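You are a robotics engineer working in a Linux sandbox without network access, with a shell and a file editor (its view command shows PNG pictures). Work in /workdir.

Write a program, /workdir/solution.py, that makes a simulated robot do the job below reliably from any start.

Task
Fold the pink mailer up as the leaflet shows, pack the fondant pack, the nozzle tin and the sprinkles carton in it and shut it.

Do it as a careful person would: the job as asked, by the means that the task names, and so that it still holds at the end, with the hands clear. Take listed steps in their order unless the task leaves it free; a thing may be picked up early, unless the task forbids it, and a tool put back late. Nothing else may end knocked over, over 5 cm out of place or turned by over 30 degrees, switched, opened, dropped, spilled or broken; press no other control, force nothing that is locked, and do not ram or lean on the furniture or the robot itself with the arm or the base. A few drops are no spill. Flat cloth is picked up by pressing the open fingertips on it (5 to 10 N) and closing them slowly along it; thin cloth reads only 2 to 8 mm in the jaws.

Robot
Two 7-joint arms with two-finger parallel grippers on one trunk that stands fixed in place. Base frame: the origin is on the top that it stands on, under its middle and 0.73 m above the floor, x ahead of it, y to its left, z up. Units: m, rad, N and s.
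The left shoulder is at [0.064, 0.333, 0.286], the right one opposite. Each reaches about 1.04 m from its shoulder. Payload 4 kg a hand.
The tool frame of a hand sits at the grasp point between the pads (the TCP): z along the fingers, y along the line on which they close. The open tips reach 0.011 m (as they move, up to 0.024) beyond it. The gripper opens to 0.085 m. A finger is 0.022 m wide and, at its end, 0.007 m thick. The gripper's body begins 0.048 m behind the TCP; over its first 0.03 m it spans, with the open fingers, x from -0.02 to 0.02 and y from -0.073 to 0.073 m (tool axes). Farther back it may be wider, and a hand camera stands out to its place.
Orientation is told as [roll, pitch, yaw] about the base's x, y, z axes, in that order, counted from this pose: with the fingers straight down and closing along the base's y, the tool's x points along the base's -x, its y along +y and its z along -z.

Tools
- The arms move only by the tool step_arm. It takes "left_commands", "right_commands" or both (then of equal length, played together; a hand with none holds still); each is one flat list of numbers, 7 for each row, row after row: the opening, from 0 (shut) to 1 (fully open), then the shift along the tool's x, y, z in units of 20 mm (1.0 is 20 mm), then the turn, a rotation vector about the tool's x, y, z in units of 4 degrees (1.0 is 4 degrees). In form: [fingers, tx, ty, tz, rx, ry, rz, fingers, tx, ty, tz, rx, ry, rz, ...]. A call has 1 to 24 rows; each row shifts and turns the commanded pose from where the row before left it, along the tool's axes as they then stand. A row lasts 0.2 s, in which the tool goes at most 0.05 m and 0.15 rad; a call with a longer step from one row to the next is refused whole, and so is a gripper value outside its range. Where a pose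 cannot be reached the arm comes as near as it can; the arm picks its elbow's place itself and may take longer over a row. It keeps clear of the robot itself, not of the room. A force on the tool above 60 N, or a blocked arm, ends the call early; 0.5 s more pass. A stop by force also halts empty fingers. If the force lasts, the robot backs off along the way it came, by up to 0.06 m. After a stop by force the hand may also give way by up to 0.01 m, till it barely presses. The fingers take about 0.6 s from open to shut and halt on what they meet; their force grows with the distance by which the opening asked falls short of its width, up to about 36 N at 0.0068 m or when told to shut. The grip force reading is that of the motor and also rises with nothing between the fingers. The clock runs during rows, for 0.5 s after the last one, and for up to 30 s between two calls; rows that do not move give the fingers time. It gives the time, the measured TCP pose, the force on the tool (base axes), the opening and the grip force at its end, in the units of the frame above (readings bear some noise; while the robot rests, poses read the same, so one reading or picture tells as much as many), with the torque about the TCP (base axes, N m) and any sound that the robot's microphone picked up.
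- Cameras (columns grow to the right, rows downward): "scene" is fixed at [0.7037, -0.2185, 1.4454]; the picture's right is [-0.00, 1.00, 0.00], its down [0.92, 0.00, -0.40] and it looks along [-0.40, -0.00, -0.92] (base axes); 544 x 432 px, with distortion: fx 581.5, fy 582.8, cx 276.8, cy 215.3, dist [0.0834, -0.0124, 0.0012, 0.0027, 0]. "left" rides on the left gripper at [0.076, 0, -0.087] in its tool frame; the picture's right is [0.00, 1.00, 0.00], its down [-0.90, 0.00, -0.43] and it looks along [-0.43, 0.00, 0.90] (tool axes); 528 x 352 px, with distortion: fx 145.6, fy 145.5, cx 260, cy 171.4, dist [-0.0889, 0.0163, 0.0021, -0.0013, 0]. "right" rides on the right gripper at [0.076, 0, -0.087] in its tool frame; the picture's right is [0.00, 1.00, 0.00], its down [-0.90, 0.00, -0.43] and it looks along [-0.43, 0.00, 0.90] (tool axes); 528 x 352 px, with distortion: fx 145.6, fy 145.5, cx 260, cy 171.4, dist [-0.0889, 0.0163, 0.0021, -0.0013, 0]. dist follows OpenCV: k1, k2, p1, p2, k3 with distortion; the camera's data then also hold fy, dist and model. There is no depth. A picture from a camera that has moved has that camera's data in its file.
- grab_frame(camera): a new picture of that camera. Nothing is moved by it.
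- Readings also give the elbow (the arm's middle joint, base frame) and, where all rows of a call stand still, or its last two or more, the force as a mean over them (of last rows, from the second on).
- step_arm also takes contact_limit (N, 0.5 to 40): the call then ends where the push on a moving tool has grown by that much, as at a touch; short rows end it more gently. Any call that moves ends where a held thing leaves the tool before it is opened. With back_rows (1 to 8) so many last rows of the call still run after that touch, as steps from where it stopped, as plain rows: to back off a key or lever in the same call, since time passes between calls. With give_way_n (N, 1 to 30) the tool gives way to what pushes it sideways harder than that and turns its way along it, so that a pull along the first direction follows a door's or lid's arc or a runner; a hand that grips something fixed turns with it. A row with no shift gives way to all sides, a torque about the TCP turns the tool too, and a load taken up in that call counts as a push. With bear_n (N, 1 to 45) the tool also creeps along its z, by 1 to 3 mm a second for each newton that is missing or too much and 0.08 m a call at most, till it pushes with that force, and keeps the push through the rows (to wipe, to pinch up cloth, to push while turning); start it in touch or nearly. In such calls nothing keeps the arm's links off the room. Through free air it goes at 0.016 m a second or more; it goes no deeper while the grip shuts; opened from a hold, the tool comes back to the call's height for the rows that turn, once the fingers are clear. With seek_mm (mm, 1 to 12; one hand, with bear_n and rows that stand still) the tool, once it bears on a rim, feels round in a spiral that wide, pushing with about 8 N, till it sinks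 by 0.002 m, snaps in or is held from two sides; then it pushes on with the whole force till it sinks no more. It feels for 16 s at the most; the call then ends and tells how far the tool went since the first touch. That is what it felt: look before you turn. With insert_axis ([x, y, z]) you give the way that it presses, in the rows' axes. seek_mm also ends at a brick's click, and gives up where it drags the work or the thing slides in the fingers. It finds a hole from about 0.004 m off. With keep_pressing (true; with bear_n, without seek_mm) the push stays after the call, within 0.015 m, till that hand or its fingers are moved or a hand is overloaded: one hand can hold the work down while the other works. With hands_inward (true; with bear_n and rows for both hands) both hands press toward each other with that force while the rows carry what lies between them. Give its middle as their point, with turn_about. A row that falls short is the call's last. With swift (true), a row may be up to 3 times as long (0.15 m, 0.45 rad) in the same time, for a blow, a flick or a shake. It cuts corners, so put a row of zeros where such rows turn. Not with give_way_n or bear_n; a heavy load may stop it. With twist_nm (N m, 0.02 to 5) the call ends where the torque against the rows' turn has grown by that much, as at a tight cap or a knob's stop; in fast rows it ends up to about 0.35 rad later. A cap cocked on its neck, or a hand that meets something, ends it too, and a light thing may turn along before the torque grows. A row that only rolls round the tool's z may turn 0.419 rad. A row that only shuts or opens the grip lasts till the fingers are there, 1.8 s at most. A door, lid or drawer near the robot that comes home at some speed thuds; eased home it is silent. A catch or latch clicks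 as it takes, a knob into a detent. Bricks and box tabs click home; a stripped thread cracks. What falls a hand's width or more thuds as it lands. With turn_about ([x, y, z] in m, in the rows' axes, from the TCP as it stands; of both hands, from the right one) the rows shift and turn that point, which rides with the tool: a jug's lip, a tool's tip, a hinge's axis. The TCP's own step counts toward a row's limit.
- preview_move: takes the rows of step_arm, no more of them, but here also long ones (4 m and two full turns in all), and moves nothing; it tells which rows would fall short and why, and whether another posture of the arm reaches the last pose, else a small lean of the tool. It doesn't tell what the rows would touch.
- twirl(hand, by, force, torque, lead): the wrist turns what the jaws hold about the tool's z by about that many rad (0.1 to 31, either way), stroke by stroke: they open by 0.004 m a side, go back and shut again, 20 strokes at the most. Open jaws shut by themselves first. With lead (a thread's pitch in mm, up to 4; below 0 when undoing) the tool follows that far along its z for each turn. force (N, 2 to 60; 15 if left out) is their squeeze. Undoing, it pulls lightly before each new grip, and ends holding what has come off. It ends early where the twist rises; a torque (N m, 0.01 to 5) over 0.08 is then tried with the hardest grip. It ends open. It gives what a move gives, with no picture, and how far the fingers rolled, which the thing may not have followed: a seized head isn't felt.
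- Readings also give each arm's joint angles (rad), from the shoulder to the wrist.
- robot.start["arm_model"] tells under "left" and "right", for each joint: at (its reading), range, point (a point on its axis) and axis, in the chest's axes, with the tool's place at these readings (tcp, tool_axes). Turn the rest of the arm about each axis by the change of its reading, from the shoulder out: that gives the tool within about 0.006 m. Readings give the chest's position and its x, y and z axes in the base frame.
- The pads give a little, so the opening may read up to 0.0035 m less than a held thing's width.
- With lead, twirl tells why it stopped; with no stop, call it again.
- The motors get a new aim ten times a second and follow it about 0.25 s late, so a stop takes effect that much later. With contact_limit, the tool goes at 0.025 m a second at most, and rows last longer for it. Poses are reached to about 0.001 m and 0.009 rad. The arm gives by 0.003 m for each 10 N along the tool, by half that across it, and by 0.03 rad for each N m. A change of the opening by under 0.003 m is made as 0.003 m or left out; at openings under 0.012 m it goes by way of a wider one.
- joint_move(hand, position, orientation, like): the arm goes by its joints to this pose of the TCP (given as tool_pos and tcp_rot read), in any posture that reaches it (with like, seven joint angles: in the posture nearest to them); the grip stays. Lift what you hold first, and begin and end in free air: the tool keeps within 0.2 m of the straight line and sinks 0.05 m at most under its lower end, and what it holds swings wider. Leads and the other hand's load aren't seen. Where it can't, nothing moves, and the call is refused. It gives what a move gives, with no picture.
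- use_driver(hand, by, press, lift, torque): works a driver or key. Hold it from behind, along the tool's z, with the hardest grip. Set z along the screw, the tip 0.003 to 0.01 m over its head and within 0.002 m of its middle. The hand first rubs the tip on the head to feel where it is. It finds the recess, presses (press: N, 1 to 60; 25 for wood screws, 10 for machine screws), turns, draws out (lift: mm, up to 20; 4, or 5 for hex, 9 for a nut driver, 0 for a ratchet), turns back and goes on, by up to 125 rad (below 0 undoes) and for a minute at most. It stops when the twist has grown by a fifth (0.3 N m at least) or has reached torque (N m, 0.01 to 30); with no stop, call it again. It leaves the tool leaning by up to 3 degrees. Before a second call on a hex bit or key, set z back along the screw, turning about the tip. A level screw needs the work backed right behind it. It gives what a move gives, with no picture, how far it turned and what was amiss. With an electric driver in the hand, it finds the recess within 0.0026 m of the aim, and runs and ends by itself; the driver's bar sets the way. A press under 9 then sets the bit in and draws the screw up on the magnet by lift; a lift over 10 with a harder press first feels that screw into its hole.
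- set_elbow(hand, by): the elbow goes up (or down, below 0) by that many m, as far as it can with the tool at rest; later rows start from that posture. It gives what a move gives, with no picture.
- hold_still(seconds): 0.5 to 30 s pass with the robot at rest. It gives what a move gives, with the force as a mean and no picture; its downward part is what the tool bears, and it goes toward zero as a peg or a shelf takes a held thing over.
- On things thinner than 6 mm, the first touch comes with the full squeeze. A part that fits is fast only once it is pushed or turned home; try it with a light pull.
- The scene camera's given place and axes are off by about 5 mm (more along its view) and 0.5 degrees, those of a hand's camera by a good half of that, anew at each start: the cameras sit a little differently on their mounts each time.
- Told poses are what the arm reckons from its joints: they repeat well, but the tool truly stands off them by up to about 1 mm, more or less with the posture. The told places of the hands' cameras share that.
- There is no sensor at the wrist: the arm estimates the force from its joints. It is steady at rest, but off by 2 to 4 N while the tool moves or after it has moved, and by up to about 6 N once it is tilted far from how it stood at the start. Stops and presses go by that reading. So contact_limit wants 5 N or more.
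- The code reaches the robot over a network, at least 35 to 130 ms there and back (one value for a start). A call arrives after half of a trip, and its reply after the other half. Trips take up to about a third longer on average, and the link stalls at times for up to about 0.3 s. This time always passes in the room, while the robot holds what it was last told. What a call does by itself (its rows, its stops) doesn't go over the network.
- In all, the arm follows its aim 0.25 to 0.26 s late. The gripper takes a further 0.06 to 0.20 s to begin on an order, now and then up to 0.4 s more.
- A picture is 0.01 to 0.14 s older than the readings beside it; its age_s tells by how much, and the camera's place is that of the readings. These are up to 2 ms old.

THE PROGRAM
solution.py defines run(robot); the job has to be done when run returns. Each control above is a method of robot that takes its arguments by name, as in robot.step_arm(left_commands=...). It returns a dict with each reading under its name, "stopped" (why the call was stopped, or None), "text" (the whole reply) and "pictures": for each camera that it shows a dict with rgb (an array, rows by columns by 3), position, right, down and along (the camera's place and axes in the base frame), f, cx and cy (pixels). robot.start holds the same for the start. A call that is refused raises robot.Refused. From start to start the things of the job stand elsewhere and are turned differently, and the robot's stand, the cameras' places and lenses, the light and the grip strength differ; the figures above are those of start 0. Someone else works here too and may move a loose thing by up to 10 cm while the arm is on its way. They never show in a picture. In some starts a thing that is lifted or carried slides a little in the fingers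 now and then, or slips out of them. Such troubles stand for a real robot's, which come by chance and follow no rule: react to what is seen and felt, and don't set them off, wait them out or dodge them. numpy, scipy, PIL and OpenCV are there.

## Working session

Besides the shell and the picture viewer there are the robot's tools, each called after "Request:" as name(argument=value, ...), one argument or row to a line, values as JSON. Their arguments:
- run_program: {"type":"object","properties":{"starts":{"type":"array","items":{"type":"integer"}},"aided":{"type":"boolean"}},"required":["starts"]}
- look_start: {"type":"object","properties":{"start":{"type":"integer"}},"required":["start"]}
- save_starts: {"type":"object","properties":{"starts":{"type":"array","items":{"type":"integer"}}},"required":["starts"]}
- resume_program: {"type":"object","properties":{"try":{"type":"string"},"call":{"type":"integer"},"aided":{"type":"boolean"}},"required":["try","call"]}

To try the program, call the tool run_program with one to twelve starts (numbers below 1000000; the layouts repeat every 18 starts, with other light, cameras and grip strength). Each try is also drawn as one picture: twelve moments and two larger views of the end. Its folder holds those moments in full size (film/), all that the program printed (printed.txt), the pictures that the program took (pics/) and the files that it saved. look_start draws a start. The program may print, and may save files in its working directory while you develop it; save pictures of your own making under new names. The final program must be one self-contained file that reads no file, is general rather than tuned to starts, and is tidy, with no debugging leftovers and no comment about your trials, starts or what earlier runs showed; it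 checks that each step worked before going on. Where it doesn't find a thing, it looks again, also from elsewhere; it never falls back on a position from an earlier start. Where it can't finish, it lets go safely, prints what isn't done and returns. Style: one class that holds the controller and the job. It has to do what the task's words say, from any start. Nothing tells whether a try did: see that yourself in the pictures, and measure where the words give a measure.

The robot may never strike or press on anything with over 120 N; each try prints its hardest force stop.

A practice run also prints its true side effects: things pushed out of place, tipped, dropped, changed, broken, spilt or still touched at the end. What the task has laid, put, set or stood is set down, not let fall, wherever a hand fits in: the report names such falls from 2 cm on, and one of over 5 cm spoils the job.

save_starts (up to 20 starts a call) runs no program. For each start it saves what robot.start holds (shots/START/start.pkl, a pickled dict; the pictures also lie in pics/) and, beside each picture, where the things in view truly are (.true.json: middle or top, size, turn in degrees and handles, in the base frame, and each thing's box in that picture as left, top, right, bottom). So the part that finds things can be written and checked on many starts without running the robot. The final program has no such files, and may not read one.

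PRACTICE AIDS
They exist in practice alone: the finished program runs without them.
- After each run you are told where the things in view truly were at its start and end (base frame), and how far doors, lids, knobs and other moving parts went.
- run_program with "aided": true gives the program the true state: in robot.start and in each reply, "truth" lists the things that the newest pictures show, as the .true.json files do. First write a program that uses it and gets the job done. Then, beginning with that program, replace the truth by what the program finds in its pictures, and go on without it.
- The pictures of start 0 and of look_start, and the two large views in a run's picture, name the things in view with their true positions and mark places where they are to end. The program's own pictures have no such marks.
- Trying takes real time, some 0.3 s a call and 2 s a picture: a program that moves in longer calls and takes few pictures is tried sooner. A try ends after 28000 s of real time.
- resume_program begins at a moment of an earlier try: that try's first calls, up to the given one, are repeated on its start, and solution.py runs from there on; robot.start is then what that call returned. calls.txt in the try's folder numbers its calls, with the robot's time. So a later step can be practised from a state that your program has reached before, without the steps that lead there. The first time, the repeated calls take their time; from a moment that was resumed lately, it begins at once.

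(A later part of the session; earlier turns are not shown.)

```bash
cd /workdir; cat src/d_pack.py
```

```text
    # ---- Looking round ----

    def survey(self):
        """Finds the blank and the things. Views from several sides also give the errors of the cameras' mounts."""
        views = [self.view(camera, picture) for camera, picture in self.robot.start['pictures'].items()]
        self.grip(dict.fromkeys(HANDS, 85))
        for x, y, z, camera, lean in ((330, 230, 220, -90, 0), (300, 190, 200, 0, 15), (290, 120, 150, 90, 0)):
            self.travel({hand: aim((x, y * side, z), camera * side, (lean, 0)) for hand, side in FLANK.items()}, WORLD)
            views += self.photo(*HANDS)
        self.rest()
        views += self.photo(*CAMERAS)
        self.belief.update(x=250, y=0)
        self.search(views, 330, np.arange(-180, 180, 6))
        mounts = {(camera, part): (0, spread * (1.7 if camera == 'scene' else 1)) for camera in CAMERAS
                  for part, spread in zip((*range(6), 'blur'), (2, 2, 2.5, .2, .2, .2, .3))}
        self.fit(views, 20, mounts)
        if self.misfit(views[-3:]) > .1:
            raise RuntimeError('the flat mailer is not found')
        self.overview = views
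        self.room = 450 if self.over_table([(x, y, 0) for x in (440, 480) for y in (-200, 0, 200)]) else 700
        for name in ITEMS:
            self.find(name, views)

    def over_table(self, points):
        return all(sum(self.sample(view, view.ground, np.array(points) * (1, 1, 0)) for view in self.overview) > 0)

    def find(self, name, views):
        """Finds a thing in views; where they do not show it, the hands look from further places."""
        stations = [(hand, aim((x, y * side, 220), camera * side, (lean, 0)))
                    for x, y, camera, lean in ((280, 130, 20, 15), (270, 500, 30, 15), (330, 300, -60, 0))
                    for hand, side in FLANK.items()]
        thing = self.spot(name, views)
        while not thing and stations:
            hand, pose = stations.pop(0)
            self.travel({hand: pose}, WORLD)
            views = views + self.photo(hand, 'scene')
            thing = self.spot(name, views)
            self.rest(hand)
        if not thing:
            raise RuntimeError(f'the {name} is not found')
        self.things[name] = thing

    # ---- Carrying the things ----

    @staticmethod
    def block(pose, size, along=True):
        """Balls that fill a thing; its length lies along the pose's x, or else along its y."""
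        offsets = np.outer(np.linspace(-.5, .5, 3) * (size[0] - size[1] + 6), X if along else Y) + size[2] / 2 * Z
        return np.column_stack([carry(pose, offsets), [size[1] / 2 + 1] * 3])

    def standing(self):
        """Balls that fill the trunk and the raised panels of the mailer."""
        card = self.card()
        card = card[card[:, 2] > 12]
        return np.vstack([TRUNK, np.column_stack([card, [5] * len(card)])])

    def others(self, name):
        """Balls that fill the other things on the table."""
        return np.vstack([np.zeros((0, 4))] + [self.block(thing.pose, thing.size) for key, thing in self.things.items()
                                               if key != name and key not in self.packed])

    def free(self, hand, pose, gap, obstacles):
        """Whether an arm can hold a pose, its wrist bent down, with its hand clear of obstacles, table and room."""
        balls, arm = hand_balls(pose, gap), (pose @ WRIST)[:3] - SHOULDER[hand]
        reach = np.linalg.norm(arm)
        if not NEAREST_WRIST - 1 < reach < 690:
            return False
        forearm = np.arcsin(arm[2] / reach) - np.arccos((FOREARM ** 2 + reach ** 2 - UPPER_ARM ** 2) / (2 * FOREARM * reach))
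        bend = forearm - np.arctan2(pose[2, 2], pose[:2, 2] @ unit(arm[:2]))
        return (wrap(np.degrees(bend)) > 5 and (balls[6:, 2] - balls[6:, 3]).min() > 6 and clearance(balls, obstacles) > 3
                and (balls[:, 0] - balls[:, 3]).min() > -125 and (balls[:, 0] + balls[:, 3]).max() < self.room)

    def strain(self, hand, pose, gap, obstacles):
        """How awkward a pose is for an arm; infinite where it is not to be had."""
        roll, _, bearing = self.posture(hand, pose)
        twist = abs(wrap(roll - bearing))
        if twist > 152 or not self.free(hand, pose, gap, obstacles):
            return np.inf
        return max(0, twist - 120) / 2 + max(0, np.linalg.norm((pose @ WRIST)[:3] - SHOULDER[hand]) - 480) / 4

    def grasps(self, name, pose, hands=HANDS, turns=(0, 90, 180, 270), leans=range(-40, 49, 8)):
        """Ways to take a thing that lies in a pose: the hand leans along the faces that it squeezes."""
        size = self.things[name].size
        for hand in hands:
            obstacles = np.vstack([self.standing(), self.others(name), hand_balls(self.target[HANDS[hand == 'left']], 85)])
            for angle, lean in itertools.product(turns, leans):
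                width = size[angle % 180 == 0]
                hold = aim((0, 0, 5 + 11 * abs(sin(lean))), 0, (lean, 0), width)
                gap = min(85, width + 26)
                strain = self.strain(hand, pose @ turn(Z, angle) @ hold, gap, obstacles)
                if strain < np.inf:
                    cost = strain + abs(lean - 8) / 2 + 30 * (angle % 180 > 0) + 25 * (FLANK[hand] * pose[1, 3] < -40)
                    yield SimpleNamespace(hand=hand, angle=angle, hold=hold, width=width, gap=gap, obstacles=obstacles,
                                          cost=cost)

    def packing_grasps(self, name, pose, hands=HANDS):
        """Grasps that lean away from the standing lid once the thing is in the mailer."""
        return self.grasps(name, pose, hands, (0, 180), (8, 16, 24, 30))

    def way(self, grasp, start, goal, size=None):
        """Poses on to a goal, straight or by a detour in front of the trunk, that keep the hand and its load clear."""
        hand, gap = grasp.hand, grasp.width if size else grasp.gap
        behind = start if start is not None and start[0, 3] < goal[0, 3] else goal
        for detour in (0, 140):
            via = frame((detour, 0, 0)) @ behind
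            leg = [frame((share * detour, 0, 0)) @ behind for share in (0, .5, 1)] if detour else []
            poses = leg[1:] + self.route(hand, goal, via) if behind is start else self.route(hand, via, start) + leg[1::-1]
            loads = [self.block(pose @ np.linalg.inv(grasp.hold), size, grasp.angle % 180 == 0)
                     for pose in poses] if size else []
            if (all(self.free(hand, pose, gap, grasp.obstacles) for pose in poses)
                    and all(clearance(load, self.standing()) > 0 for load in loads)):
                return poses
        return None

    def choose(self, name, grasps, destinations):
        """The cheapest grasp that the arm can follow unhindered to one of its destinations, with the ways there.

        A destination is a list of poses that the thing passes.
        """
        thing = self.things[name]
        for grasp in sorted(grasps, key=lambda grasp: grasp.cost)[:24]:
            hand, take = grasp.hand, thing.pose @ turn(Z, grasp.angle) @ grasp.hold
            grasp.there = self.way(grasp, None, up(drawn_back(take, 20), 35))
            if not grasp.there or not self.reaches(hand, grasp.there + [take]):
                continue
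            for stations in destinations(grasp)[:8]:
                first, *rest = (station @ grasp.hold for station in stations)
                grasp.onward = self.way(grasp, up(take, CARRY_HEIGHT), first, thing.size)
                if (grasp.onward and all(self.free(hand, pose, grasp.width, grasp.obstacles) for pose in rest)
                        and self.reaches(hand, grasp.there[1::2] + [take] + grasp.onward + rest)):
                    return grasp
        return None

    def reaches(self, hand, poses):
        rows = self.rows(self.target[hand], [(pose, 60) for pose in poses])
        try:
            return 'fall short' not in self.robot.preview_move(**{hand + '_commands': rows})['text']
        except self.robot.Refused:
            return False

    def pick_up(self, name, grasp):
        """Takes a thing, after a last look at it from close by."""
        hand = grasp.hand
        self.grip({hand: grasp.gap})
        self.move(hand, *grasp.there, base=WORLD, speed=240, spin=42)
        before = self.things[name]
        thing = self.fit_thing(name, self.photo(hand), before.pose[:2, 3], before.size)
        change = np.linalg.inv(before.pose) @ thing.pose if thing and thing.misfit < .6 else frame((100, 0, 0))
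        angle = wrap(2 * heading(change[:, 0])) / 2
        if np.linalg.norm(change[:2, 3]) > 14 or abs(angle) > 14:
            raise RuntimeError(f'the {name} is not where it was')
        take = before.pose @ on_table(*change[:2, 3], angle + grasp.angle) @ grasp.hold
        self.move(hand, up(drawn_back(take, 12), 12), base=WORLD)
        self.move(hand, take, base=WORLD, speed=60)
        self.grip({hand: 0})
        if abs(self.opening(hand) - grasp.width) > 7:
            self.grip({hand: grasp.gap})
            raise RuntimeError(f'the fingers did not close on the {name}')
        self.held = (name, grasp)
        self.lift(hand, CARRY_HEIGHT)

    def take_along(self, poses):
        name, grasp = self.held
        self.move(grasp.hand, *poses, base=WORLD, speed=160)
        if self.opening(grasp.hand) < grasp.width - 9:
            raise RuntimeError(f'the {name} has slipped out')

    def set_down(self, level):
        """Lowers the held thing till it stands, at the level or earlier, lets go and returns its pose."""
        name, grasp = self.held
        hand = grasp.hand
        load = lambda: self.target[hand] @ np.linalg.inv(grasp.hold)
        self.move(hand, up(self.target[hand], min(0, level + 14 - load()[2, 3])), base=WORLD, speed=90)
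        self.move(hand, up(self.target[hand], level - .5 - load()[2, 3]), base=WORLD, speed=25, contact_limit=8)
        pose, self.held = load(), None
        self.grip({hand: grasp.width + 9})
        self.move(hand, up(drawn_back(self.target[hand], 25), 30), base=WORLD, speed=100)
        return pose

    def let_down(self):
        """Ends a carry that went wrong."""
        name, grasp = self.held
        if self.opening(grasp.hand) > grasp.width - 9:
            self.target[grasp.hand] = self.measured(grasp.hand)
            self.move(grasp.hand, up(self.target[grasp.hand], 8 - self.target[grasp.hand][2, 3]), base=WORLD,
                      speed=25, contact_limit=8)
        self.held = None
        self.slipped.add(name)
        self.grip({grasp.hand: grasp.width + 9})

    def refind(self, name):
        self.find(name, self.photo(*CAMERAS))

    def park(self, name, keep_clear):
        """Moves a thing to a free place on the table from which it can be packed."""
        thing, others, places = self.things[name], self.others(name), {hand: [] for hand in HANDS}
        for hand, x, y, yaw in itertools.product(HANDS, (220, 255, 290, 335), range(280, 440, 25), range(0, 180, 30)):
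            if x > 300 and hand == 'left':
                continue
            pose = on_table(x, y * FLANK[hand], yaw)
            balls = self.block(pose, thing.size)
            if (clearance(balls, keep_clear) > 8 and clearance(balls, others) > 28
                    and self.over_table(carry(pose, list(itertools.product((-48, 48), (-32, 32), [0]))))):
                cost = min((grasp.cost for grasp in self.packing_grasps(name, pose, [hand])), default=80)
                places[hand].append((cost + y / 12, pose))

        def destinations(grasp):
            stations = [(cost, pose @ turn(Z, grasp.angle + flip)) for cost, pose in places[grasp.hand] for flip in (0, 180)]
            stations = [(cost + self.strain(grasp.hand, pose @ grasp.hold, grasp.width + 9, grasp.obstacles), pose)
                        for cost, pose in stations]
            return [[up(pose, CARRY_HEIGHT)] for cost, pose in sorted(stations, key=lambda item: item[0]) if cost < np.inf]

        grasp = self.choose(name, self.grasps(name, thing.pose), destinations)
        if not grasp:
            raise RuntimeError(f'there is no way to move the {name}')
        self.pick_up(name, grasp)
        self.take_along(grasp.onward)
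        pose = self.set_down(0)
        thing.pose = on_table(*pose[:2, 3], heading(pose[:, 0]) - grasp.angle)
        self.rest(grasp.hand)

    def swept(self):
        """Balls that cover the table where the mailer is going to slide, first flat and then with its lid raised."""
        sites = [self.site, *((*place, self.site[2]) for place in self.drag_track()), *PLACES.values()]
        rim, points = self.edge_points[::4, 1:4], []
        for start, goal in zip(sites, sites[1:]):
            if goal is PLACES['raised']:
                rim = rim[(np.abs(rim[:, :2]) < (165, 70)).all(axis=1)]
            points += [carry(on_table(*site), rim) for site in (start, *glide(start, goal, 12))]
        points = np.unique(np.rint(np.vstack(points) / 8), axis=0) * 8
        return np.column_stack([points + 12 * Z, [18] * len(points)])

    def clear_table(self):
        """Moves the things that lie in the blank's way."""
        zone = self.swept()
        for name in sorted(ITEMS, key=lambda name: -self.things[name].pose[0, 3]):
            def make_way(again):
                if again:
                    self.refind(name)
                thing = self.things[name]
                handy = any(grasp.cost < 9 for grasp in self.packing_grasps(name, thing.pose))
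                if not handy or clearance(self.block(thing.pose, thing.size), zone) < 0:
                    self.park(name, zone)
            self.attempt(f'moving the {name} aside', make_way, 4)

    def pack(self, name, again):
        """Sets a thing down in its place in the mailer, lengthwise from front to back."""
        views = self.look(CAMERAS)[0]
        self.place('packing')
        if again and self.inside(name):
            return
        if again:
            self.find(name, views)
        slot = lambda: self.box @ up(on_table(ITEMS[name][2], 4, -90), 74)
        gate = lambda hand, height: self.box @ up(on_table(190 * FLANK[hand], -10, -90), height)
        for _ in range(3):
            grasp = self.choose(name, self.packing_grasps(name, self.things[name].pose),
                                lambda grasp: [[gate(grasp.hand, CARRY_HEIGHT), gate(grasp.hand, 74), slot()]])
            if grasp:
                break
            self.park(name, np.column_stack([self.card() * (1, 1, 0), [70] * len(self.face_points)]))
        else:
            raise RuntimeError(f'there is no way to pack the {name}')
        hand = grasp.hand
        self.pick_up(name, grasp)
        self.take_along(grasp.onward)
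        self.look()
        self.take_along([gate(hand, 74) @ grasp.hold, slot() @ grasp.hold])
        height = self.set_down(3)[2, 3]
        self.lift(hand, 45)
        if height > 14 or not self.inside(name, [hand]):
            raise RuntimeError(f'the {name} does not lie in the mailer')
        self.packed.append(name)
        if len(self.packed) == 2:
            self.spread(hand)
        self.rest(hand)

    def inside(self, name, hands=HANDS):
        """Whether a look from above shows a thing within the mailer's walls."""
        hand = hands[0]
        self.travel({hand: aim((ITEMS[name][2], 20, 110), -90, (0, -12), 50)})
        views = self.photo(hand)
        grid = carry(self.box, list(itertools.product(range(-92, 93, 4), range(-52, 53, 4), [26])))
        found = 16 * (self.sample(views[0], views[0].colours[name], grid) > .5).sum() > 500
        if hands is HANDS:
            self.rest(hand)
        return found

    def spread(self, hand):
        """Opens the fingers between the first two things to make room for the third."""
        between = lambda z: aim((0, 4, z), -90, (0, -8))
        self.grip({hand: 0})
        self.move(hand, between(80), between(35))
        self.move(hand, between(8), speed=25, contact_limit=8)
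        for gap in (30, 44, 58, 20):
            self.grip({hand: gap})
        self.move(hand, between(100))
```

```bash
cd /workdir; cat src/e_fold.py
```

```text
    # ---- Folding ----

    @staticmethod
    def hand(side):
        """The hand that stands at an end of the mailer while its lid points toward the robot."""
        return HANDS[side < 0]

    def approach(self, goals):
        """Brings hands to poses over the mailer, and looks till it lies where they take it to be."""
        for _ in range(3):
            self.travel(goals)
            moved = self.look()[1]
            if moved < 6:
                return
            if moved > 30:
                break
        raise RuntimeError('the mailer has moved')

    def drag_track(self):
        """A blank that points away from the robot first slides sideways, so that its lid leads over free table."""
        (x, y, yaw), goal = self.site, PLACES['flat'][:2]
        return [(.75 * x + .25 * goal[0], goal[1]), goal] if sin(yaw) < 0 and abs(y - goal[1]) > 35 else [goal]

    def drag(self):
        """Slides the flat blank to its place under a fingertip, which slips on it by about half the way."""
        for _ in range(9):
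            way = np.array([*self.drag_track()[0], 0]) - self.box[:3, 3]
            if np.linalg.norm(way) < 18:
                return
            hand = 'left' if way[1] > 0 else 'right'
            start = carry(self.box, (0, 35, 3)) + 55 * unit(way)
            end = start + unit(way) * min(1.6 * np.linalg.norm(way), 160)
            lean = -np.degrees(np.arcsin(np.clip((end[0] - self.room + 70) / 333, 0, .5)))
            tip = lambda point, z: aim(point + z * Z, 0, (lean, 0))
            self.rest(HANDS[hand == 'left'])
            self.grip({hand: 0})
            self.travel({hand: tip(start, 70)}, WORLD)
            if self.look()[1] > 15:
                continue
            self.move(hand, tip(start, 5), base=WORLD)
            self.move(hand, tip(start, -5), base=WORLD, speed=40)
            self.move(hand, tip(end, -5), base=WORLD, speed=100)
            self.lift(hand, 110)
            self.belief.update(x=self.belief['x'] + (end - start)[0] / 2, y=self.belief['y'] + (end - start)[1] / 2)
            self.look()
        raise RuntimeError('the blank does not follow the finger')

    @staticmethod
    def holding_pose(side, u, lean):
        """Open fingertips on both sides of the back wall's hinge keep the blank from sliding and turning."""
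        return aim((side * u, 62, 3), 90 - 90 * side, (side * lean, 0), 68, x=11)

    def bear_down(self, hand, pose):
        self.move(hand, up(pose, 5))
        self.move(hand, up(pose, -8), speed=40)
        for _ in range(5):
            if self.push(hand) > 23:
                return
            self.lift(hand, -min(3, (28 - self.push(hand)) / 5))

    def fold_front(self):
        """Lifts the front wall by its edge and folds it far over, so that it springs back to about upright."""
        self.drag()
        facing = 1 if sin(self.belief['yaw']) > 0 else -1
        side = -facing if cos(self.belief['yaw']) > 0 else facing
        holder, pusher = self.hand(-side * facing), self.hand(side * facing)
        hold = self.holding_pose(-side, 5, 20)
        tip = lambda out, z, lean=0: aim((side * 25, -56.5 - out, z), 90 - 90 * side, (side * lean, 0), y=-7 * side)
        lift, over = flap_path(57.5, 45, 148, 13)
        self.grip({holder: 68, pusher: 0})
        self.approach({holder: up(hold, 70), pusher: tip(65, 70)})
        self.bear_down(holder, hold)
        self.move(pusher, tip(65, 8))
        self.move(pusher, tip(65, -2), tip(47, -2), speed=40)
        self.move(pusher, *(tip(*point) for point in lift),
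                  *(tip(*point, min(20, 7 * i)) for i, point in enumerate(over)))
        self.wait(3)
        self.play({pusher: [tip(*point, 20) for point in over[:0:-2]] + [tip(25, 80, 20)],
                   holder: [None] * 4 + [up(hold, 80)]})
        self.confirm('front', 78, 62)

    def take_front(self, hand, pose):
        """Pinches the standing front wall from above."""
        self.grip({hand: 44})
        self.approach({hand: up(pose, 50)})
        self.move(hand, pose)
        self.pinch(hand)

    def slide(self, stage, *hands):
        """Slides the mailer, which these hands hold, to the place for a stage."""
        moves = [on_table(*site) @ np.linalg.inv(self.box) for site in glide(self.site, PLACES[stage], 6)]
        self.play({hand: [move @ self.target[hand] for move in moves] for hand in hands}, 90, 25, WORLD)
        self.belief.update(zip(SITE, PLACES[stage]))

    def let_go(self, hand):
        self.grip({hand: 36})
        self.move(hand, drawn_back(self.target[hand], 60), base=WORLD)
        self.rest()

    def place(self, stage):
        """Brings the mailer to the place for a stage, with the hand whose wrist has to roll least for it."""
        def twist(hand, pose):
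            postures = [self.posture(hand, on_table(*site) @ pose) for site in glide(self.site, PLACES[stage], 6)]
            postures.append(self.posture(hand, self.box @ pose))
            return max(abs(wrap(roll - bearing)) for roll, _, bearing in postures)

        x, y, yaw = self.site - PLACES[stage]
        if np.hypot(x, y) > 14 or abs(wrap(yaw)) > 5:
            poses = [aim((0, -56.5, 31), camera) for camera in (0, 180)]
            hand, pose = min(itertools.product(HANDS, poses), key=lambda option: twist(*option))
            self.rest(HANDS[hand == 'left'])
            self.take_front(hand, pose)
            self.slide(stage, hand)
            self.let_go(hand)

    def crease_side(self, side):
        """Folds in both ears at one end, and rolls the inner wall over onto the outer one."""
        self.place('flat')
        holder, pusher = self.hand(-side), self.hand(side)
        hold = self.holding_pose(-side, 45, 8)
        self.grip({holder: 68, pusher: 0})
        self.approach({holder: up(hold, 70), pusher: aim((side * 135, -87, 80), 90 - 90 * side)})
        self.bear_down(holder, hold)
        for name, fold, angle, least in (('front ear', self.fold_front_ear, 85, 60),
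                                         ('back ear', self.fold_back_ear, 86, 68), ('inner', self.fold_inner, 89, 68)):
            if (name, side) not in self.done:
                fold(pusher, side)
                self.confirm((name, side), angle, least)
                self.done.add((name, side))
        self.lift(holder, 85)

    def fold_front_ear(self, hand, side):
        def tip(angle, z=25):
            off = 11 * abs(sin(angle)) + 7 * abs(cos(angle)) + 1.5
            return aim((side * (100 + 36 * cos(angle) + off * sin(angle)), -61 + 36 * sin(angle) - off * cos(angle), z),
                       90 - 90 * side)
        self.travel({hand: tip(-25, 80)})
        self.move(hand, tip(-25), *map(tip, np.linspace(0, 152, 9)))
        self.wait(3)
        self.move(hand, tip(120), tip(85), tip(85, 80))
        self.expect({'front': 73}, 6)

    def fold_back_ear(self, hand, side):
        tip = lambda out, z: aim((side * (100 + out), 78, z), -90, (0, -8), y=7 * side)
        lift, over = flap_path(50, 38, 152)
        self.travel({hand: tip(58, 80)})
        self.move(hand, tip(58, 8))
        self.move(hand, tip(58, -1), tip(41, -1), speed=40)
        self.move(hand, *(tip(*point) for point in lift + over))
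        self.wait(3)
        self.move(hand, *(tip(*point) for point in over[:0:-2]), tip(20, 80))

    def fold_inner(self, hand, side):
        tip = lambda u, z: aim((side * u, 5, z), -90, (-side * np.interp(u, (165, 200), (0, 6)), 0), y=7 * side)
        self.travel({hand: tip(232, 80)})
        self.move(hand, tip(232, 8))
        self.move(hand, tip(232, -1), tip(213, -1), speed=40)
        self.move(hand, *(tip(165 + out, z) for out, z in flap_path(57, 45, 90)[0]))
        self.move(hand, *(tip(*point) for point in ((189, 46), (170, 46), (150, 40), (134, 28), (128, 14), (128, 6))),
                  speed=120)
        self.wait(3)
        self.move(hand, tip(134, 30), tip(165, 80))
        self.expect({('rim', side): 10}, 3)

    def raise_back(self):
        """Raises the back wall by its ears, hand over hand. The right hand keeps holding it."""
        def grasp(side, start, lean, angle):
            ear = (side * 100, 56.5 + 27 * cos(start) - 26 * sin(start), 27 * sin(start) + 26 * cos(start) - 5.5)
            return turn(X, angle - start, np.array([0, 56.5, 1.5])) @ aim(ear, -90, (0, -lean))

        angles = np.maximum((0, 24, 40, 66, 88), min(self.belief['back'], 66))
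        strokes = list(zip((1, -1, 1, -1), angles, (3, -3, 0, 10), angles[1:]))
        self.grip(dict.fromkeys(HANDS, 34))
        self.approach({self.hand(side): up(grasp(side, start, lean, start), 60) for side, start, lean, _ in strokes[:2]})
        for count, (side, start, lean, end) in enumerate(strokes):
            hand, other, pose = self.hand(side), self.hand(-side), grasp(side, start, lean, start)
            self.move(hand, up(pose, 50), pose)
            self.pinch(hand)
            if count == 3:
                self.slide('raised', *HANDS)
            if count:
                self.grip({other: 34})
                self.move(other, drawn_back(self.target[other], 60), base=WORLD)
            self.expect({'back': .6 * start})
            self.move(hand, *(up(grasp(side, start, lean, angle), -1) for angle in np.linspace(start, end, 5)[1:]),
                      spin=25)
        self.slide('first end', 'right')
        self.expect({'back': 86}, 3)
        self.expect({('back ear', side): 89 for side in SIDES}, 2)

    def raise_outer(self, side):
        """Lifts an outer wall off the table, then pushes it upright, so that it springs back to about half way."""
        hand = self.hand(side)
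        tip = lambda u, z, lean=6: aim((side * u, 8, z), -90, (side * lean, -9), y=7 * side)
        self.grip({hand: 0})
        self.approach({hand: tip(182, 90)})
        for squeeze in (14, 18, 22, None):
            if self.belief['outer', side] > 13:
                break
            if squeeze is None:
                raise RuntimeError('the outer wall does not rise with the finger')
            self.move(hand, tip(182, 10))
            self.move(hand, tip(178, 1), tip(169 - squeeze, 1), speed=50)
            self.move(hand, *(tip(103 + (66 - squeeze) * cos(a), 2 + 62 * sin(a) - a / 10) for a in (5, 12, 20, 30, 40, 50)),
                      speed=120)
            self.wait(2)
            self.move(hand, tip(175, 45), tip(182, 90))
            self.expect({('outer', side): 18}, 8)
            self.gauge(('outer', side), self.look(CAMERAS)[0], (0, 6, 12))
        self.move(hand, *(tip(u, z, 8) for u, z in ((178, 6), (158, 8), (142, 20), (125, 32), (106, 38))), speed=120)
        self.wait(2.5)
        self.move(hand, tip(155, 36, 8), tip(160, 95, 8))
        self.expect({('rim', side): 10, ('inner', side): 89}, 5)
        self.confirm(('outer', side), 48, 32)

    def latch(self, side):
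        """Takes the double wall between the open fingers, and presses on its top with the palm till its tabs click home.

        The hand rolls about the palm, so that the inner finger pushes the inner wall upright over the slots. The outer
        finger stays clear, or its friction would take the push.
        """
        hand = self.hand(side)

        def pad(u, z, gap, lean, v=8, fore=-9):
            return aim((side * u, v, z), -90, (side * lean, fore), gap, y=-side * gap / 2), gap

        def palm(u, z, roll):
            return turn(Y, -side * roll, np.array([side * u, 0, z + 42])) @ aim((side * u, 30, z), -90, (0, -51))

        self.clicks = 0
        self.grip({hand: 85})
        self.move(hand, pad(156, 90, 85, 15), pad(156, 34, 85, 15))
        self.raise_elbow(hand)
        self.move(hand, pad(130, 42, 85, 15), pad(104.5, 53, 85, 15), speed=100)
        self.move(hand, pad(104.5, 53, 65, 15), pad(104.5, 53, 45, 15), pad(104.5, 42, 40, 8), pad(104.5, 36, 32, 0),
                  speed=60)
        self.move(hand, pad(105, 38, 32, 0, 15, -25), pad(105, 40, 32, 0, 21, -36), speed=40)
        self.raise_elbow(hand)
        self.move(hand, pad(105, 42, 32, 0, 30, -51), speed=40)
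        for u in (107, 110, 105):
            z = 24
            self.move(hand, palm(u, 38, -17), palm(u, z, -17), speed=40)
            for roll, force in ((-17, 20), (6, 22), (14, 22), (22, 22), (22, 50), (24, 50), (26, 50), (28, 50)):
                self.move(hand, palm(u, z, roll), speed=30, spin=14)
                for _ in range(5):
                    if self.clicks < 2 and self.push(hand) < force - 4:
                        z -= min(7, (force - self.push(hand)) / 2.6)
                        self.move(hand, palm(u, z, roll), speed=30)
                if force > 40:
                    self.wait(1)
                if self.clicks > 1:
                    break
            self.move(hand, palm(u, 20, 14), palm(u, 24, -17), palm(u, 38, -17), speed=60)
            if self.clicks > 1:
                break
        self.move(hand, pad(105, 50, 32, 0, 21, -38), pad(105, 75, 32, 0, 8, -20), speed=80)
        self.move(hand, aim((side * 120, -10, 125), -90, (0, -9)))
        if not self.clicks:
            self.expect({('outer', side): 55, ('rim', side): 25, ('inner', side): 90}, 15)
            raise RuntimeError('the tabs did not click home')
        self.expect({('outer', side): 89.6, ('rim', side): 85, ('inner', side): 95, ('front ear', side): 90,
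                     ('back ear', side): 90, 'front': 90}, .3)
        self.expect({'back': 88}, 1.5)
        self.done.add(('rim', side))

    def first_end(self):
        if ('rim', 1) not in self.done:
            self.place('raising')
            self.raise_back()
            self.raise_outer(1)
            self.latch(1)
            self.let_go('right')

    def second_end(self):
        if ('rim', -1) not in self.done:
            self.place('second end')
            self.take_front('left', aim((55, -56.5, 26), 0, (12, 0)))
            self.raise_outer(-1)
            self.latch(-1)
            self.rest('right')
            self.slide('packing', 'left')
            self.let_go('left')
```

```bash
cd /workdir; cat src/f_shut.py src/g_run.py; cat dev/tail.py dev/mk.py dev/mid.py dev/lg.sh dev/tl.sh
```

```text
    # ---- Shutting ----

    @staticmethod
    def on_lid(tilt, off=0., along=75, u=0):
        """Open fingertips on the lid's outer face."""
        return aim(carry(lid_frame(tilt), (u, 1.5 + off, along)), 90, (0, -12), 70, x=-11)

    @staticmethod
    def at_tuck(tilt, bend, along=30, off=0., u=68):
        """A level hand that reaches in from the right, with its fingers flat to the bent tuck flap."""
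        flap = lid_frame(tilt) @ frame((0, 0, 109.7)) @ turn(X, bend)
        return flap @ frame((-u - 24, off, along)) @ turn(Y, 90)

    @staticmethod
    def beside(side):
        return aim((side * 150, -40, 200), 90 - 90 * side, (0, -8))

    def lower_lid(self):
        """Folds both wings in and tips the lid till they are between the walls, then sets its crease."""
        def wing(side, fold, tilt):
            return (lid_frame(tilt) @ turn(Z, -side * fold, np.array([side * 92., 0, 0]))
                    @ aim((side * 124, 0, 67), 90 - 90 * side, (-side * 3, 0)))

        def both(poses):
            return {self.hand(side): poses(side) for side in SIDES}

        def leave(side):
            hand, pose = self.hand(side), drawn_back(wing(side, 94, 40), 36)
            self.grip({hand: 40})
            self.move(hand, pose, frame((side * 55, 0, 0)) @ pose, self.beside(side))

        self.place('packing')
        self.grip(dict.fromkeys(HANDS, 36))
        self.approach(both(lambda side: drawn_back(wing(side, 0, 2), 55)))
        self.play(both(lambda side: [wing(side, 0, 2)]))
        self.pinch(*HANDS)
        self.play(both(lambda side: [wing(side, fold, 2) for fold in np.linspace(0, 94, 9)[1:]]))
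        stations = list(zip(glide(self.site, PLACES['shutting'], 6), np.linspace(2, 40, 7)[1:]))
        self.play(both(lambda side: [on_table(*site) @ wing(side, 94, tilt) for site, tilt in stations]), base=WORLD,
                  spin=18)
        self.belief.update(zip(SITE, PLACES['shutting']))
        self.expect({'back': 91.3}, 1)
        self.expect({'lid': 40, ('wing', 1): 87, ('wing', -1): 87})
        on = lambda tilt, off=0: self.on_lid(tilt, off, u=25)
        leave(1)
        self.grip({'left': 70})
        self.travel({'left': up(on(40, 10), 70)})
        self.raise_elbow('left')
        self.move('left', on(40, 10))
        self.move('left', on(40), speed=50)
        leave(-1)
        self.move('left', on(50), on(62), on(70), on(78), speed=80)
        self.wait(3)
        self.move('left', on(68), on(58), on(50), speed=60)
        self.move('left', on(46, 15), up(on(46, 15), 40))
        self.confirm('lid', 55, 42)

    def tuck_in(self):
        """Creases the tuck flap, pushes it in behind the front wall and presses the lid down."""
        tilt = self.belief['lid']
        pinch = lambda bend, u=68: self.at_tuck(tilt, bend, u=u)
        face = lambda lid, bend, off=0, u=68: self.at_tuck(lid, bend, 18, 8.5 + off, u)
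        stop = lambda off, z: aim((-30, 56.5 + off + .268 * (59 - z), z), 90, (0, -15), 70, x=-11)
        self.grip({'left': 70, 'right': 50})
        self.travel({'right': self.beside(-1), 'left': stop(25, 165)})
        self.swing('right', self.box @ pinch(0, 160), TUCKING_JOINTS)
        self.move('left', stop(25, 135), stop(14, 44))
        self.move('left', stop(0, 44), speed=60)
        self.move('right', pinch(0))
        self.pinch('right')
        self.move('right', *map(pinch, np.linspace(0, 90, 8)))
        self.wait(3)
        self.move('right', pinch(70), pinch(50))
        self.grip({'right': 40})
        self.move('right', pinch(50, 108), face(tilt, 48, 16, 108))
        self.grip({'right': 0})
        self.move('right', face(tilt, 48, 16))
        self.move('right', *(face(tilt, bend) for bend in (56, 68, 82, 98, 116)), speed=80)
        self.move('right', face(60, 116), face(66, 114), face(71, 108), face(72, 98), speed=60)
        self.move('right', face(70, 90, 6), face(70, 90, 6, 150))
        top = lambda angle, off=0: self.on_lid(angle, off, 85)
        self.move('left', stop(14, 44), stop(40, 125), top(62, 15))
        self.move('left', top(70), top(80), top(91), speed=80)
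        self.wait(4)
        self.move('left', top(84), speed=15)
        self.lift('left', 100)
        self.move('right', pinch(20, 180), spin=42)
        self.swing('right', self.box @ self.beside(-1), RESTING_JOINTS)
        self.rest()
        self.expect({'tuck': 89}, 1)
        self.confirm('lid', 89, 82)

    # ---- The job ----

    def attempt(self, what, step, tries=3):
        """Runs a step. After a mishap the hands withdraw and the step begins again."""
        for count in range(tries):
            try:
                return step(count > 0)
            except (RuntimeError, self.robot.Refused) as trouble:
                print(f'Trouble while {what}: {trouble}.')
                self.withdraw()
        raise RuntimeError(f'{what} keeps failing')

    def steps(self):
        def folding(folds, action, *arguments):
            def step(again):
                if again:
                    self.review(folds)
                action(*arguments)
            return step

        return [('looking for the mailer and the things', lambda again: self.survey()),
                ('clearing the table', lambda again: self.clear_table()),
                ('folding the front wall', folding(['front'], self.fold_front)),
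                *(('creasing the ears and inner wall of an end', folding([], self.crease_side, side)) for side in SIDES),
                ('locking the first end', folding(['back', ('outer', 1)], self.first_end)),
                ('locking the second end', folding([('outer', -1)], self.second_end)),
                *((f'packing the {name}', lambda again, name=name: self.pack(name, again)) for name in ITEMS),
                ('lowering the lid', folding(['lid'], self.lower_lid)),
                ('tucking the lid in', folding(['lid', 'tuck'], self.tuck_in))]

    def run(self):
        steps = self.steps()
        try:
            while steps:
                self.attempt(*steps[0])
                steps.pop(0)
            print('The mailer is folded, packed and shut.')
        except (RuntimeError, self.robot.Refused) as trouble:
            print(f'Stopped: {trouble}. Not done: ' + '; '.join(what for what, _ in steps) + '.')
            self.grip({hand: max(self.gap[hand], 50) for hand in HANDS})


def run(robot):
    MailerJob(robot).run()


import pickle, time, sys, zlib, base64, copy
np.set_printoptions(precision=1, suppress=True, linewidth=220)
TRUE = {'front': 'front wall', 'back': 'back wall', 'lid': 'lid', 'tuck': 'tuck flap'}
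for k, s in ((1, 'right'), (-1, 'left')):
    TRUE.update({(a, k): f'{s} {b}' for a, b in (('front ear', 'front ear'), ('back ear', 'back ear'), ('outer', 'outer wall'), ('rim', 'wall top'), ('inner', 'inner wall'), ('wing', 'lid wing'))})
short = lambda n: n if isinstance(n, str) else ''.join(w[:2] for w in n[0].split()) + '+-'[n[1] < 0]
STATE = None; UNTIL = None; WATCH = (); SILL = False
def log(*a):
    with open('log.txt', 'a') as f: print(*a, file=f)
def where():
    f = sys._getframe(1); out = []
    while f:
        n = f.f_code.co_name
        if n not in ('send', 'play', 'move', 'note', 'where', 'attempt', 'step', 'run', '<lambda>', '<listcomp>', 'call', 'report'): out.append(f'{n}:{f.f_lineno}' if len(out) == 0 else n)
        if n == 'attempt': break
        f = f.f_back
    return '<'.join(out[:3])
class Count:
    def __init__(s, robot): s.robot = robot; s.start = robot.start; s.Refused = robot.Refused; s.n = 0
    def __getattr__(s, name):
        def call(**k):
            s.n += 1; return getattr(s.robot, name)(**k)
        return call
class Dev(MailerJob):
    keep = True; said = {}; quiet = False
    def __init__(s, robot):
        s.T = {}; s.fresh = set(); s.dump = []; s.shots = 0; s.sill = {}; super().__init__(Count(robot))
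    def note(s, rep):
        for t in rep.get('truth') or []: s.T[t['name']] = t; s.fresh.add(t['name'])
        ex = [l for l in rep.get('text', '').split('\n') if l and not l.startswith(('left_', 'right_', 'chest', 'time', 'left joints', 'right joints', 'stops so far'))]
        r = super().note(rep)
        if s.quiet: return r
        if not rep.get('pictures') and hasattr(s, 'belief'):
            out = f"   c{s.robot.n} t{rep.get('time', 0):.0f} {where().rsplit('<', 1)[0]}"
            for h in HANDS:
                P = s.measured(h); key = (tuple(P[:3, 3].round()), round(s.opening(h)))
                if s.said.get(h) != key or abs(np.array(s.last[h + '_ft_force'])).max() > 6:
                    out += f" |{h[0].upper()} {carry(np.linalg.inv(s.box), P[:3, 3] + tip_reach(min(85, s.opening(h))) * P[:3, 2]).round().astype(int)} g{s.opening(h):.0f} F{np.round(s.box[:3, :3].T @ s.last[h + '_ft_force']).astype(int)}"
                s.said[h] = key
                E = 1000 * np.array(s.last[h + '_elbow']); W = (P @ WRIST)[:3]
                A = np.array([(*p, 50) for a, b in ((SHOULDER[h], E), (E, W), (W, W + 200 * P[:3, 2])) for p in np.linspace(a, b, 8)]); A = np.vstack([A, hand_balls(P, 40)])
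                c = (np.hypot(np.maximum(467 - A[:, 0], 0), np.maximum(np.abs(A[:, 2] - 382) - 28, 0)) - A[:, 3]).min(); q = np.degrees(s.last[h + '_joint angles'])
                if c < 20 and SILL or abs(q[6]) > 165: out += f" SILL{h[0]}{c:.0f} q{q.round().astype(int)}"
            if any(w in where() for w in WATCH) and s.T:
                s.fresh = set()
                for c in HANDS:
                    if s.target[c][2, 3] < 140:
                        for t in s.robot.grab_frame(camera=c).get('truth') or []: s.T[t['name']] = t; s.fresh.add(t['name'])
                for n, k in TRUE.items():
                    if 'pink mailer ' + k in s.fresh:
                        t = s.T['pink mailer ' + k]['now']
                        if abs(t - s.said.get(('w', n), 0)) > 1: out += f' {short(n)}={t:.0f}'; s.said['w', n] = t
            log(out, (str(ex)[:230] if ex else '').replace('; the commanded pose is now the measured one', '').replace('stopped in ', ''))
        return r
    def view(s, camera, picture):
        v = super().view(camera, picture); s.shots += 1; v.n = s.shots
        if s.keep:
            pickle.dump(dict(camera=camera, picture={**picture, 'rgb': cv2.imencode('.png', np.asarray(picture['rgb'], np.uint8))[1]}, last={k: x for k, x in s.last.items() if k not in ('pictures', 'truth')}, T=s.T, belief=s.belief, expected=s.expected, white=s.white, things=s.things), open(f'view{s.shots:03d}.pkl', 'wb'))
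        return v
    def true_pose(s):
        m = s.T['pink mailer']; a = m['yaw']
        for n, k, o in (('front wall', -1, 0), ('back wall', 1, 0), ('left outer wall', 1, -90), ('right outer wall', -1, -90)):
            t = s.T.get('pink mailer ' + n)
            if t and 'pink mailer ' + n in s.fresh: b = heading(k * np.array(t['axis'])) + o; a = a + np.clip(wrap(b - a), -.5, .5) if abs(wrap(b - a)) < 3 else b; break
        return np.array([1000 * m['centre'][0], 1000 * m['centre'][1], a])
    def report(s, tag):
        b = s.site; out = f"{tag} t{s.last['time']:.0f} v{s.shots} at{b}"
        if s.T and 'pink mailer' in s.T:
            e = b - s.true_pose(); e[2] = wrap(e[2]); out += f" err{e}{'' if 'pink mailer' in s.fresh else 'OLD'}"
        for n, k in TRUE.items():
            if 'pink mailer ' + k in s.fresh or not s.T:
                t = s.T['pink mailer ' + k]['now'] if s.T else np.nan; key = (round(np.nan_to_num(t) / 3), round(s.belief[n] / 3))
                if s.said.get(n, (0, 0)) != key: out += f" {short(n)}={t:.0f}/{s.belief[n]:.0f}"
                s.said[n] = key
        s.fresh = set(); log(out)
    def thing_errors(s, names=ITEMS):
        for n, t in s.things.items():
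            if n in s.T and n in names:
                T = s.T[n]; log('  THING', n, (1000 * np.array(T['centre'])).round(), T['yaw'], 'err', np.array([*(t.pose[:2, 3] - 1000 * np.array(T['centre'][:2])), wrap(2 * (heading(t.pose[:, 0]) - T['yaw'])) / 2]), f'm{t.misfit:.2f}')
    def locate(s, views, *a, **k):
        t = time.process_time(); r = super().locate(views, *a, **k); s.quiet or s.report(f' LOOK {where()} {"".join(v.camera[0] for v in views)} d{r[0]:.1f} m{r[1]:.3f} cpu{time.process_time() - t:.1f}'); return r
    def gauge(s, name, *a, **k):
        r = super().gauge(name, *a, **k); s.quiet or log(f' GAUGE {short(name)} {r:.0f}'); return r
    def survey(s):
        super().survey(); s.report('SURVEY'); s.thing_errors()
    def fit_thing(s, name, views, place, size):
        t = super().fit_thing(name, views, place, size)
        if not s.quiet and 'pick_up' in where():
            T = s.T.get(name); log(' FIT', name, t and (t.pose[:2, 3].round(1), round(heading(t.pose[:, 0])), round(t.misfit, 2)), T and ((1000 * np.array(T['centre'])).round(), T['yaw']))
        return t
    def pick_up(s, name, g, *a, **k):
        log(f' PICK {name} at {s.things[name].pose[:2, 3]} {g.hand} angle {g.angle} lean {np.degrees(np.arcsin(-g.hold[0, 2])):.0f} cost {g.cost:.0f} for {where()}'); super().pick_up(name, g, *a, **k)
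    def withdraw(s, *a, **k):
        log('TROUBLE', repr(sys.exc_info()[1])); super().withdraw(*a, **k)
    SKIP = ('robot', 'last', 'edge_points', 'face_points', 'T', 'fresh', 'dump', 'sill')
    def checkpoint(s, i):
        d = {k: v for k, v in s.__dict__.items() if k not in s.SKIP}
        d['overview'] = [SimpleNamespace(camera=v.camera, told=v.told, f=v.f, centre=v.centre, ground=v.ground.astype(np.int8)) for v in s.overview]
        pickle.dump((i, s.robot.n, d), open(f'state{i:02d}.pkl', 'wb'))
    def steps(s):
        steps = super().steps(); first = 0
        if STATE:
            first, s.robot.n, d = pickle.loads(zlib.decompress(base64.b85decode(STATE))); s.__dict__.update(d)
        def wrapped(i, what, step):
            def call(again):
                if not again: s.checkpoint(i)
                log(f'STEP {i} {what} c{s.robot.n} t{s.last["time"]:.0f}' + ' AGAIN' * again); return step(again)
            return call
        return [(st[0], wrapped(i, *st[:2]), *st[2:]) for i, st in enumerate(steps)][first:UNTIL]
def run(robot):
    job = Dev(robot); job.run(); job.photo('scene'); job.report('END'); print('end', job.robot.n, job.last['time'])
def truth(s, tag='', names=None):
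    s.fresh = set()
    for c in CAMERAS:
        for t in s.robot.grab_frame(camera=c).get('truth') or []: s.T[t['name']] = t; s.fresh.add(t['name'])
    B = np.linalg.inv(on_table(*s.true_pose())); out = f'{tag} true{s.true_pose()} z{s.T["pink mailer"]["centre"][2]}'
    for n, k in TRUE.items():
        t = s.T.get('pink mailer ' + k)
        if t and t['name'] in s.fresh and (names is None or short(n) in names): out += f' {short(n)}={t["now"]}{carry(B, 1000 * np.array(t["centre"])).round().astype(int)}'
    log(out)
#!/usr/bin/env python3
# usage: mk.py [run step] [until=N] [extra.py]  -> builds solution.py with the dev tail
import sys, zlib, base64, pickle, subprocess
a=sys.argv[1:]; extra=[x for x in a if x.endswith('.py')]; until=[x for x in a if '=' in x]; a=[x for x in a if x not in extra+until]
subprocess.run(['/workdir/src/build.sh','dev/tail.py',*extra])
with open('/workdir/solution.py','a') as f:
    for x in until:
        k,v=x.split('='); f.write(f'{k.upper()} = {v.split(",") if k=="watch" else v}\n')
    if a:
        raw=open(f'/workdir/runs/{a[0]}/state{int(a[1]):02d}.pkl','rb').read(); print('resume at call',pickle.loads(raw)[1])
        f.write(f'STATE = {base64.b85encode(zlib.compress(raw,9))!r}\n')
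#!/usr/bin/env python3
# usage: mid.py run step view "gaps" "code" [mk args] : resume in mid-step with the belief stored in a view file
import sys, pickle, subprocess
run, step, view, gaps, code, *rest = sys.argv[1:]
d = pickle.load(open(f'/workdir/runs/{run}/view{int(view):03d}.pkl', 'rb'))
open('/tmp/mid.py', 'w').write(f'''
BELIEF, EXPECTED = {({k: float(v) for k, v in d['belief'].items()})!r}, {({k: tuple(map(float, v)) for k, v in d['expected'].items()})!r}
def run(robot):
    s = Dev(robot); s.steps(); s.belief, s.expected = BELIEF, EXPECTED
    s.target = {{h: s.measured(h) for h in HANDS}}; s.gap = dict(zip(HANDS, {gaps}))
    try:
        {code}
    except RuntimeError as e: print('TROUBLE', e); log('TROUBLE', e)
    s.photo('scene'); s.report('END')
''')
subprocess.run(['/workdir/dev/mk.py', run, step, *rest, '/tmp/mid.py'])
#!/bin/bash
# lg.sh run [width]: compact log
sed 's/ SILL[lr][-0-9]* q\[[^]]*\]//g; s/<[a-z]*_end//; s/^   //; s/ t[0-9]* / /; s/locate:[0-9]*<look<//; s/cpu[0-9.]* //; s/  */ /g; s/\[ /[/g; s/the held thing left the tool/HTL/; s/out of reach, approached as far as the arm can/OOR/' /workdir/runs/$1/log.txt | cut -c1-${2:-170}
#!/bin/bash
# last move before each truth line of the newest run
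r=${1:-$(ls /workdir/runs | tail -1)}
/workdir/dev/lg.sh $r 260 | sed 's/<<module>//; s/ z0.002//' | awk '/ true\[/{sub(/^c[0-9]* [^ ]* /,"",p); gsub(/\[[-0-9]* [-0-9]* [-0-9]*\]/,""); print $0, p; p=""; next} /click|HTL|TROUBLE|limit/{print "   " $0} {p=$0}'
```

```bash
cd /workdir; ls runs | tail -20; dev/lg.sh 046_start5 200 | awk '/STEP 2/{p=1} /STEP 4/{p=0} p' | head -70
```

```text
043_start0
043_start13
043_start5
043_start8
044_start5
045_start0
046_start10
046_start13
046_start14
046_start2
046_start5
046_start6
046_start7
046_start9
047_start7
048_start7
049_start7
050_start7
051_start7
052_start7
STEP 2 folding the front wall c47 t80
c48 travel:313<rest 
c49 grip:260<drag |R [461 116 170] g0 F[-1 -2 -3] 
c50 travel:313<drag |R [55 39 71] g0 F[-1 -1 -1] 
 LOOK drag lr d0.3 m0.000 v16 at[168.8 112.4 -79.9] err[-0.2 -0.6 -0.3]
c53 drag:1029 |R [55 39 5] g0 F[0 -3 1] 
c54 drag:1030 |R [55 41 3] g0 F[2 -4 16] 
c55 drag:1031 |R [209 59 3] g0 F[-7 1 11] 
c56 lift:316<drag |R [213 57 106] g0 F[0 0 -1] 
 LOOK drag lr d0.3 m0.000 v18 at[200.7 17.8 -79.4] err[-0.3 -0.2 0.1]
c59 travel:313<drag |R [20 85 71] g0 F[-1 0 -1] 
 LOOK drag lr d0.3 m0.000 v20 at[200.8 17.4 -79.4] err[-0.2 -0.6 0.1]
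c62 drag:1029 |R [19 85 6] g0 F[0 0 -1] 
c63 drag:1030 |R [19 85 5] g0 F[2 -3 18] 
c64 drag:1031 |R [71 232 5] g0 F[-3 -8 16] 
c65 lift:316<drag |R [76 235 106] g0 F[1 -1 0] 
 LOOK drag lr d0.4 m0.001 v22 at[330.7 7.4 -83.8] err[0.7 -0.6 -0.1]
c68 travel:313<drag |R [7 -21 71] g0 F[0 -1 -2] 
 LOOK drag lr d0.3 m0.000 v24 at[330.6 7.2 -83.7] err[0.6 -0.8 -0. ]
c71 drag:1029 |R [7 -21 6] g0 F[0 -1 -1] 
c72 drag:1030 |R [7 -21 3] g0 F[3 -4 12] 
c73 drag:1031 |R [11 -66 3] g0 F[-2 6 13] 
c74 lift:316<drag |R [14 -71 106] g0 F[-1 0 -2] 
 LOOK drag lr d0.3 m0.001 v26 at[305. 3. -83.7] err[0. 0. -0.]
c77 grip:260 |L [-309 94 177] g68 F[0 0 -1] 
c78 travel:313<approach |L [5 61 78] g68 F[-2 -1 -1] |R [25 -130 68] g0 F[-1 0 -1] 
 LOOK approach lr d0.3 m0.003 v28 at[305.2 3.9 -83.8] err[0.2 0.9 -0.2]
c81 bear_down:1043 |L [6 61 12] g68 F[-1 -2 -1] |R [27 -130 68] g0 F[-1 -1 -1] 
c82 bear_down:1044 |L [6 61 6] g70 F[-4 -3 17] 
c83 lift:316<bear_down |L [6 62 6] g70 F[-5 -4 21] |R [27 -130 68] g0 F[-1 0 -1] 
c84 lift:316<bear_down |L [6 62 6] g71 F[-3 -4 23] |R [27 -130 68] g0 F[-1 -1 -1] 
c85 fold_front:1062 |L [6 62 6] g71 F[-3 -4 23] |R [26 -130 6] g0 F[1 -2 -1] 
c86 fold_front:1063 |L [6 62 6] g71 F[-3 -2 21] |R [26 -119 0] g0 F[-1 -15 11] 
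c87 fold_front:1064 |L [6 68 6] g69 F[0 1 1] |R [29 -89 41] g0 F[1 0 -2] ['row 12 (left hand): the force on the tool passed its limit at 60 N (the readings are from after the stop)']
TROUBLE RuntimeError('stopped in row 12 (left hand): the force on the tool passed its limit at 60 N (the readings are from after the stop); the commanded pose is now the measured one')
c88 grip:260<withdraw |L [7 68 6] g67 F[-2 -1 5] |R [27 -90 41] g30 F[0 -1 -2] 
c89 withdraw:339 |L [-8 67 48] g69 F[1 0 -1] 
c90 travel:313<withdraw |L [-9 67 134] g69 F[-1 0 -1] 
c91 withdraw:339 |L [-9 67 134] g69 F[-1 0 -1] |R [30 -89 87] g30 F[0 -2 -2] 
c92 travel:313<withdraw |R [30 -89 127] g30 F[-1 -2 0] 
c93 travel:313<rest |L [-308 92 175] g69 F[2 -1 -1] |R [327 24 171] g30 F[1 -1 -2] 
STEP 2 folding the front wall c93 AGAIN
 GAUGE front 0
 LOOK locate:1484<review lrs d1.0 m0.001 v31 at[317.2 3.3 -82.7] err[1.2 0.3 -0.2] front=15/0
 GAUGE front 0
 LOOK locate:1484<review lrs d1.0 m0.001 v31 at[317.4 3.2 -82.7] err[1.4 0.2 0.3]OLD
c97 grip:260 |L [-308 86 175] g69 F[2 -1 -1] |R [325 6 171] g0 F[1 -1 -2] 
c98 travel:313<approach |L [6 61 77] g69 F[-1 -1 1] |R [23 -129 70] g0 F[0 -2 0] 
 LOOK approach lr d0.3 m0.022 v33 at[317.9 4.2 -82.7] err[1.9 1.2 -0.2]
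c101 bear_down:1043 |L [5 62 11] g69 F[0 0 1] 
c102 bear_down:1044 |L [6 62 7] g70 F[-4 -2 19] 
c103 lift:316<bear_down |L [7 63 7] g70 F[-4 -2 21] 
c104 lift:316<bear_down |L [6 63 6] g71 F[-3 -2 24] 
c105 fold_front:1062 |L [6 63 6] g71 F[-3 -2 24] |R [23 -129 8] g0 F[-2 -2 0] 
c106 fold_front:1063 |L [8 67 6] g71 F[-1 1 21] |R [25 -119 0] g0 F[1 -17 8] 
c107 fold_front:1064 |L [8 69 6] g70 F[-2 2 18] |R [23 -28 29] g0 F[-2 -5 6] 
c108 wait:268 |L [8 69 6] g70 F[-2 2 18] |R [23 -28 29] g0 F[-2 -5 5] 
c109 fold_front:1067 |L [6 61 65] g68 F[0 0 -1] |R [24 -85 72] g0 F[1 0 -2] ['row 7 (left hand): HTL']
c110 fold_front:1067 |L [5 62 87] g68 F[0 0 -1] |R [25 -88 80] g0 F[0 -1 -1] 
 LOOK confirm lrs d0.3 m0.003 v36 at[326.5 4.2 -81.9] err[1.5 0.2 0.1] front=77/78
 GAUGE front 78
STEP 3 creasing the ears and inner wall of an end c113 t158
c114 travel:313<rest |L [-307 83 177] g68 F[1 -1 -1] |R [22 -97 80] g0 F[0 -1 -1] 
c115 grip:260<take_front |R [23 -97 82] g45 F[0 0 -1] 
c116 travel:313<approach |R [0 -57 83] g45 F[-1 -1 0] 
 LOOK approach lr d0.4 m0.001 v38 at[327.1 4.9 -82.1] err[2.1 0.9 -0.1]
c119 take_front:1075<place |R [0 -57 33] g45 F[-1 -1 -1] 
c120 grip:260<pinch |R [0 -57 32] g3 F[-1 1 2] 
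c121 slide:1081<place |R [-52 0 31] g3 F[0 -3 7] 
c122 slide:1081<place |R [9 29 31] g3 F[0 -1 5] 
```

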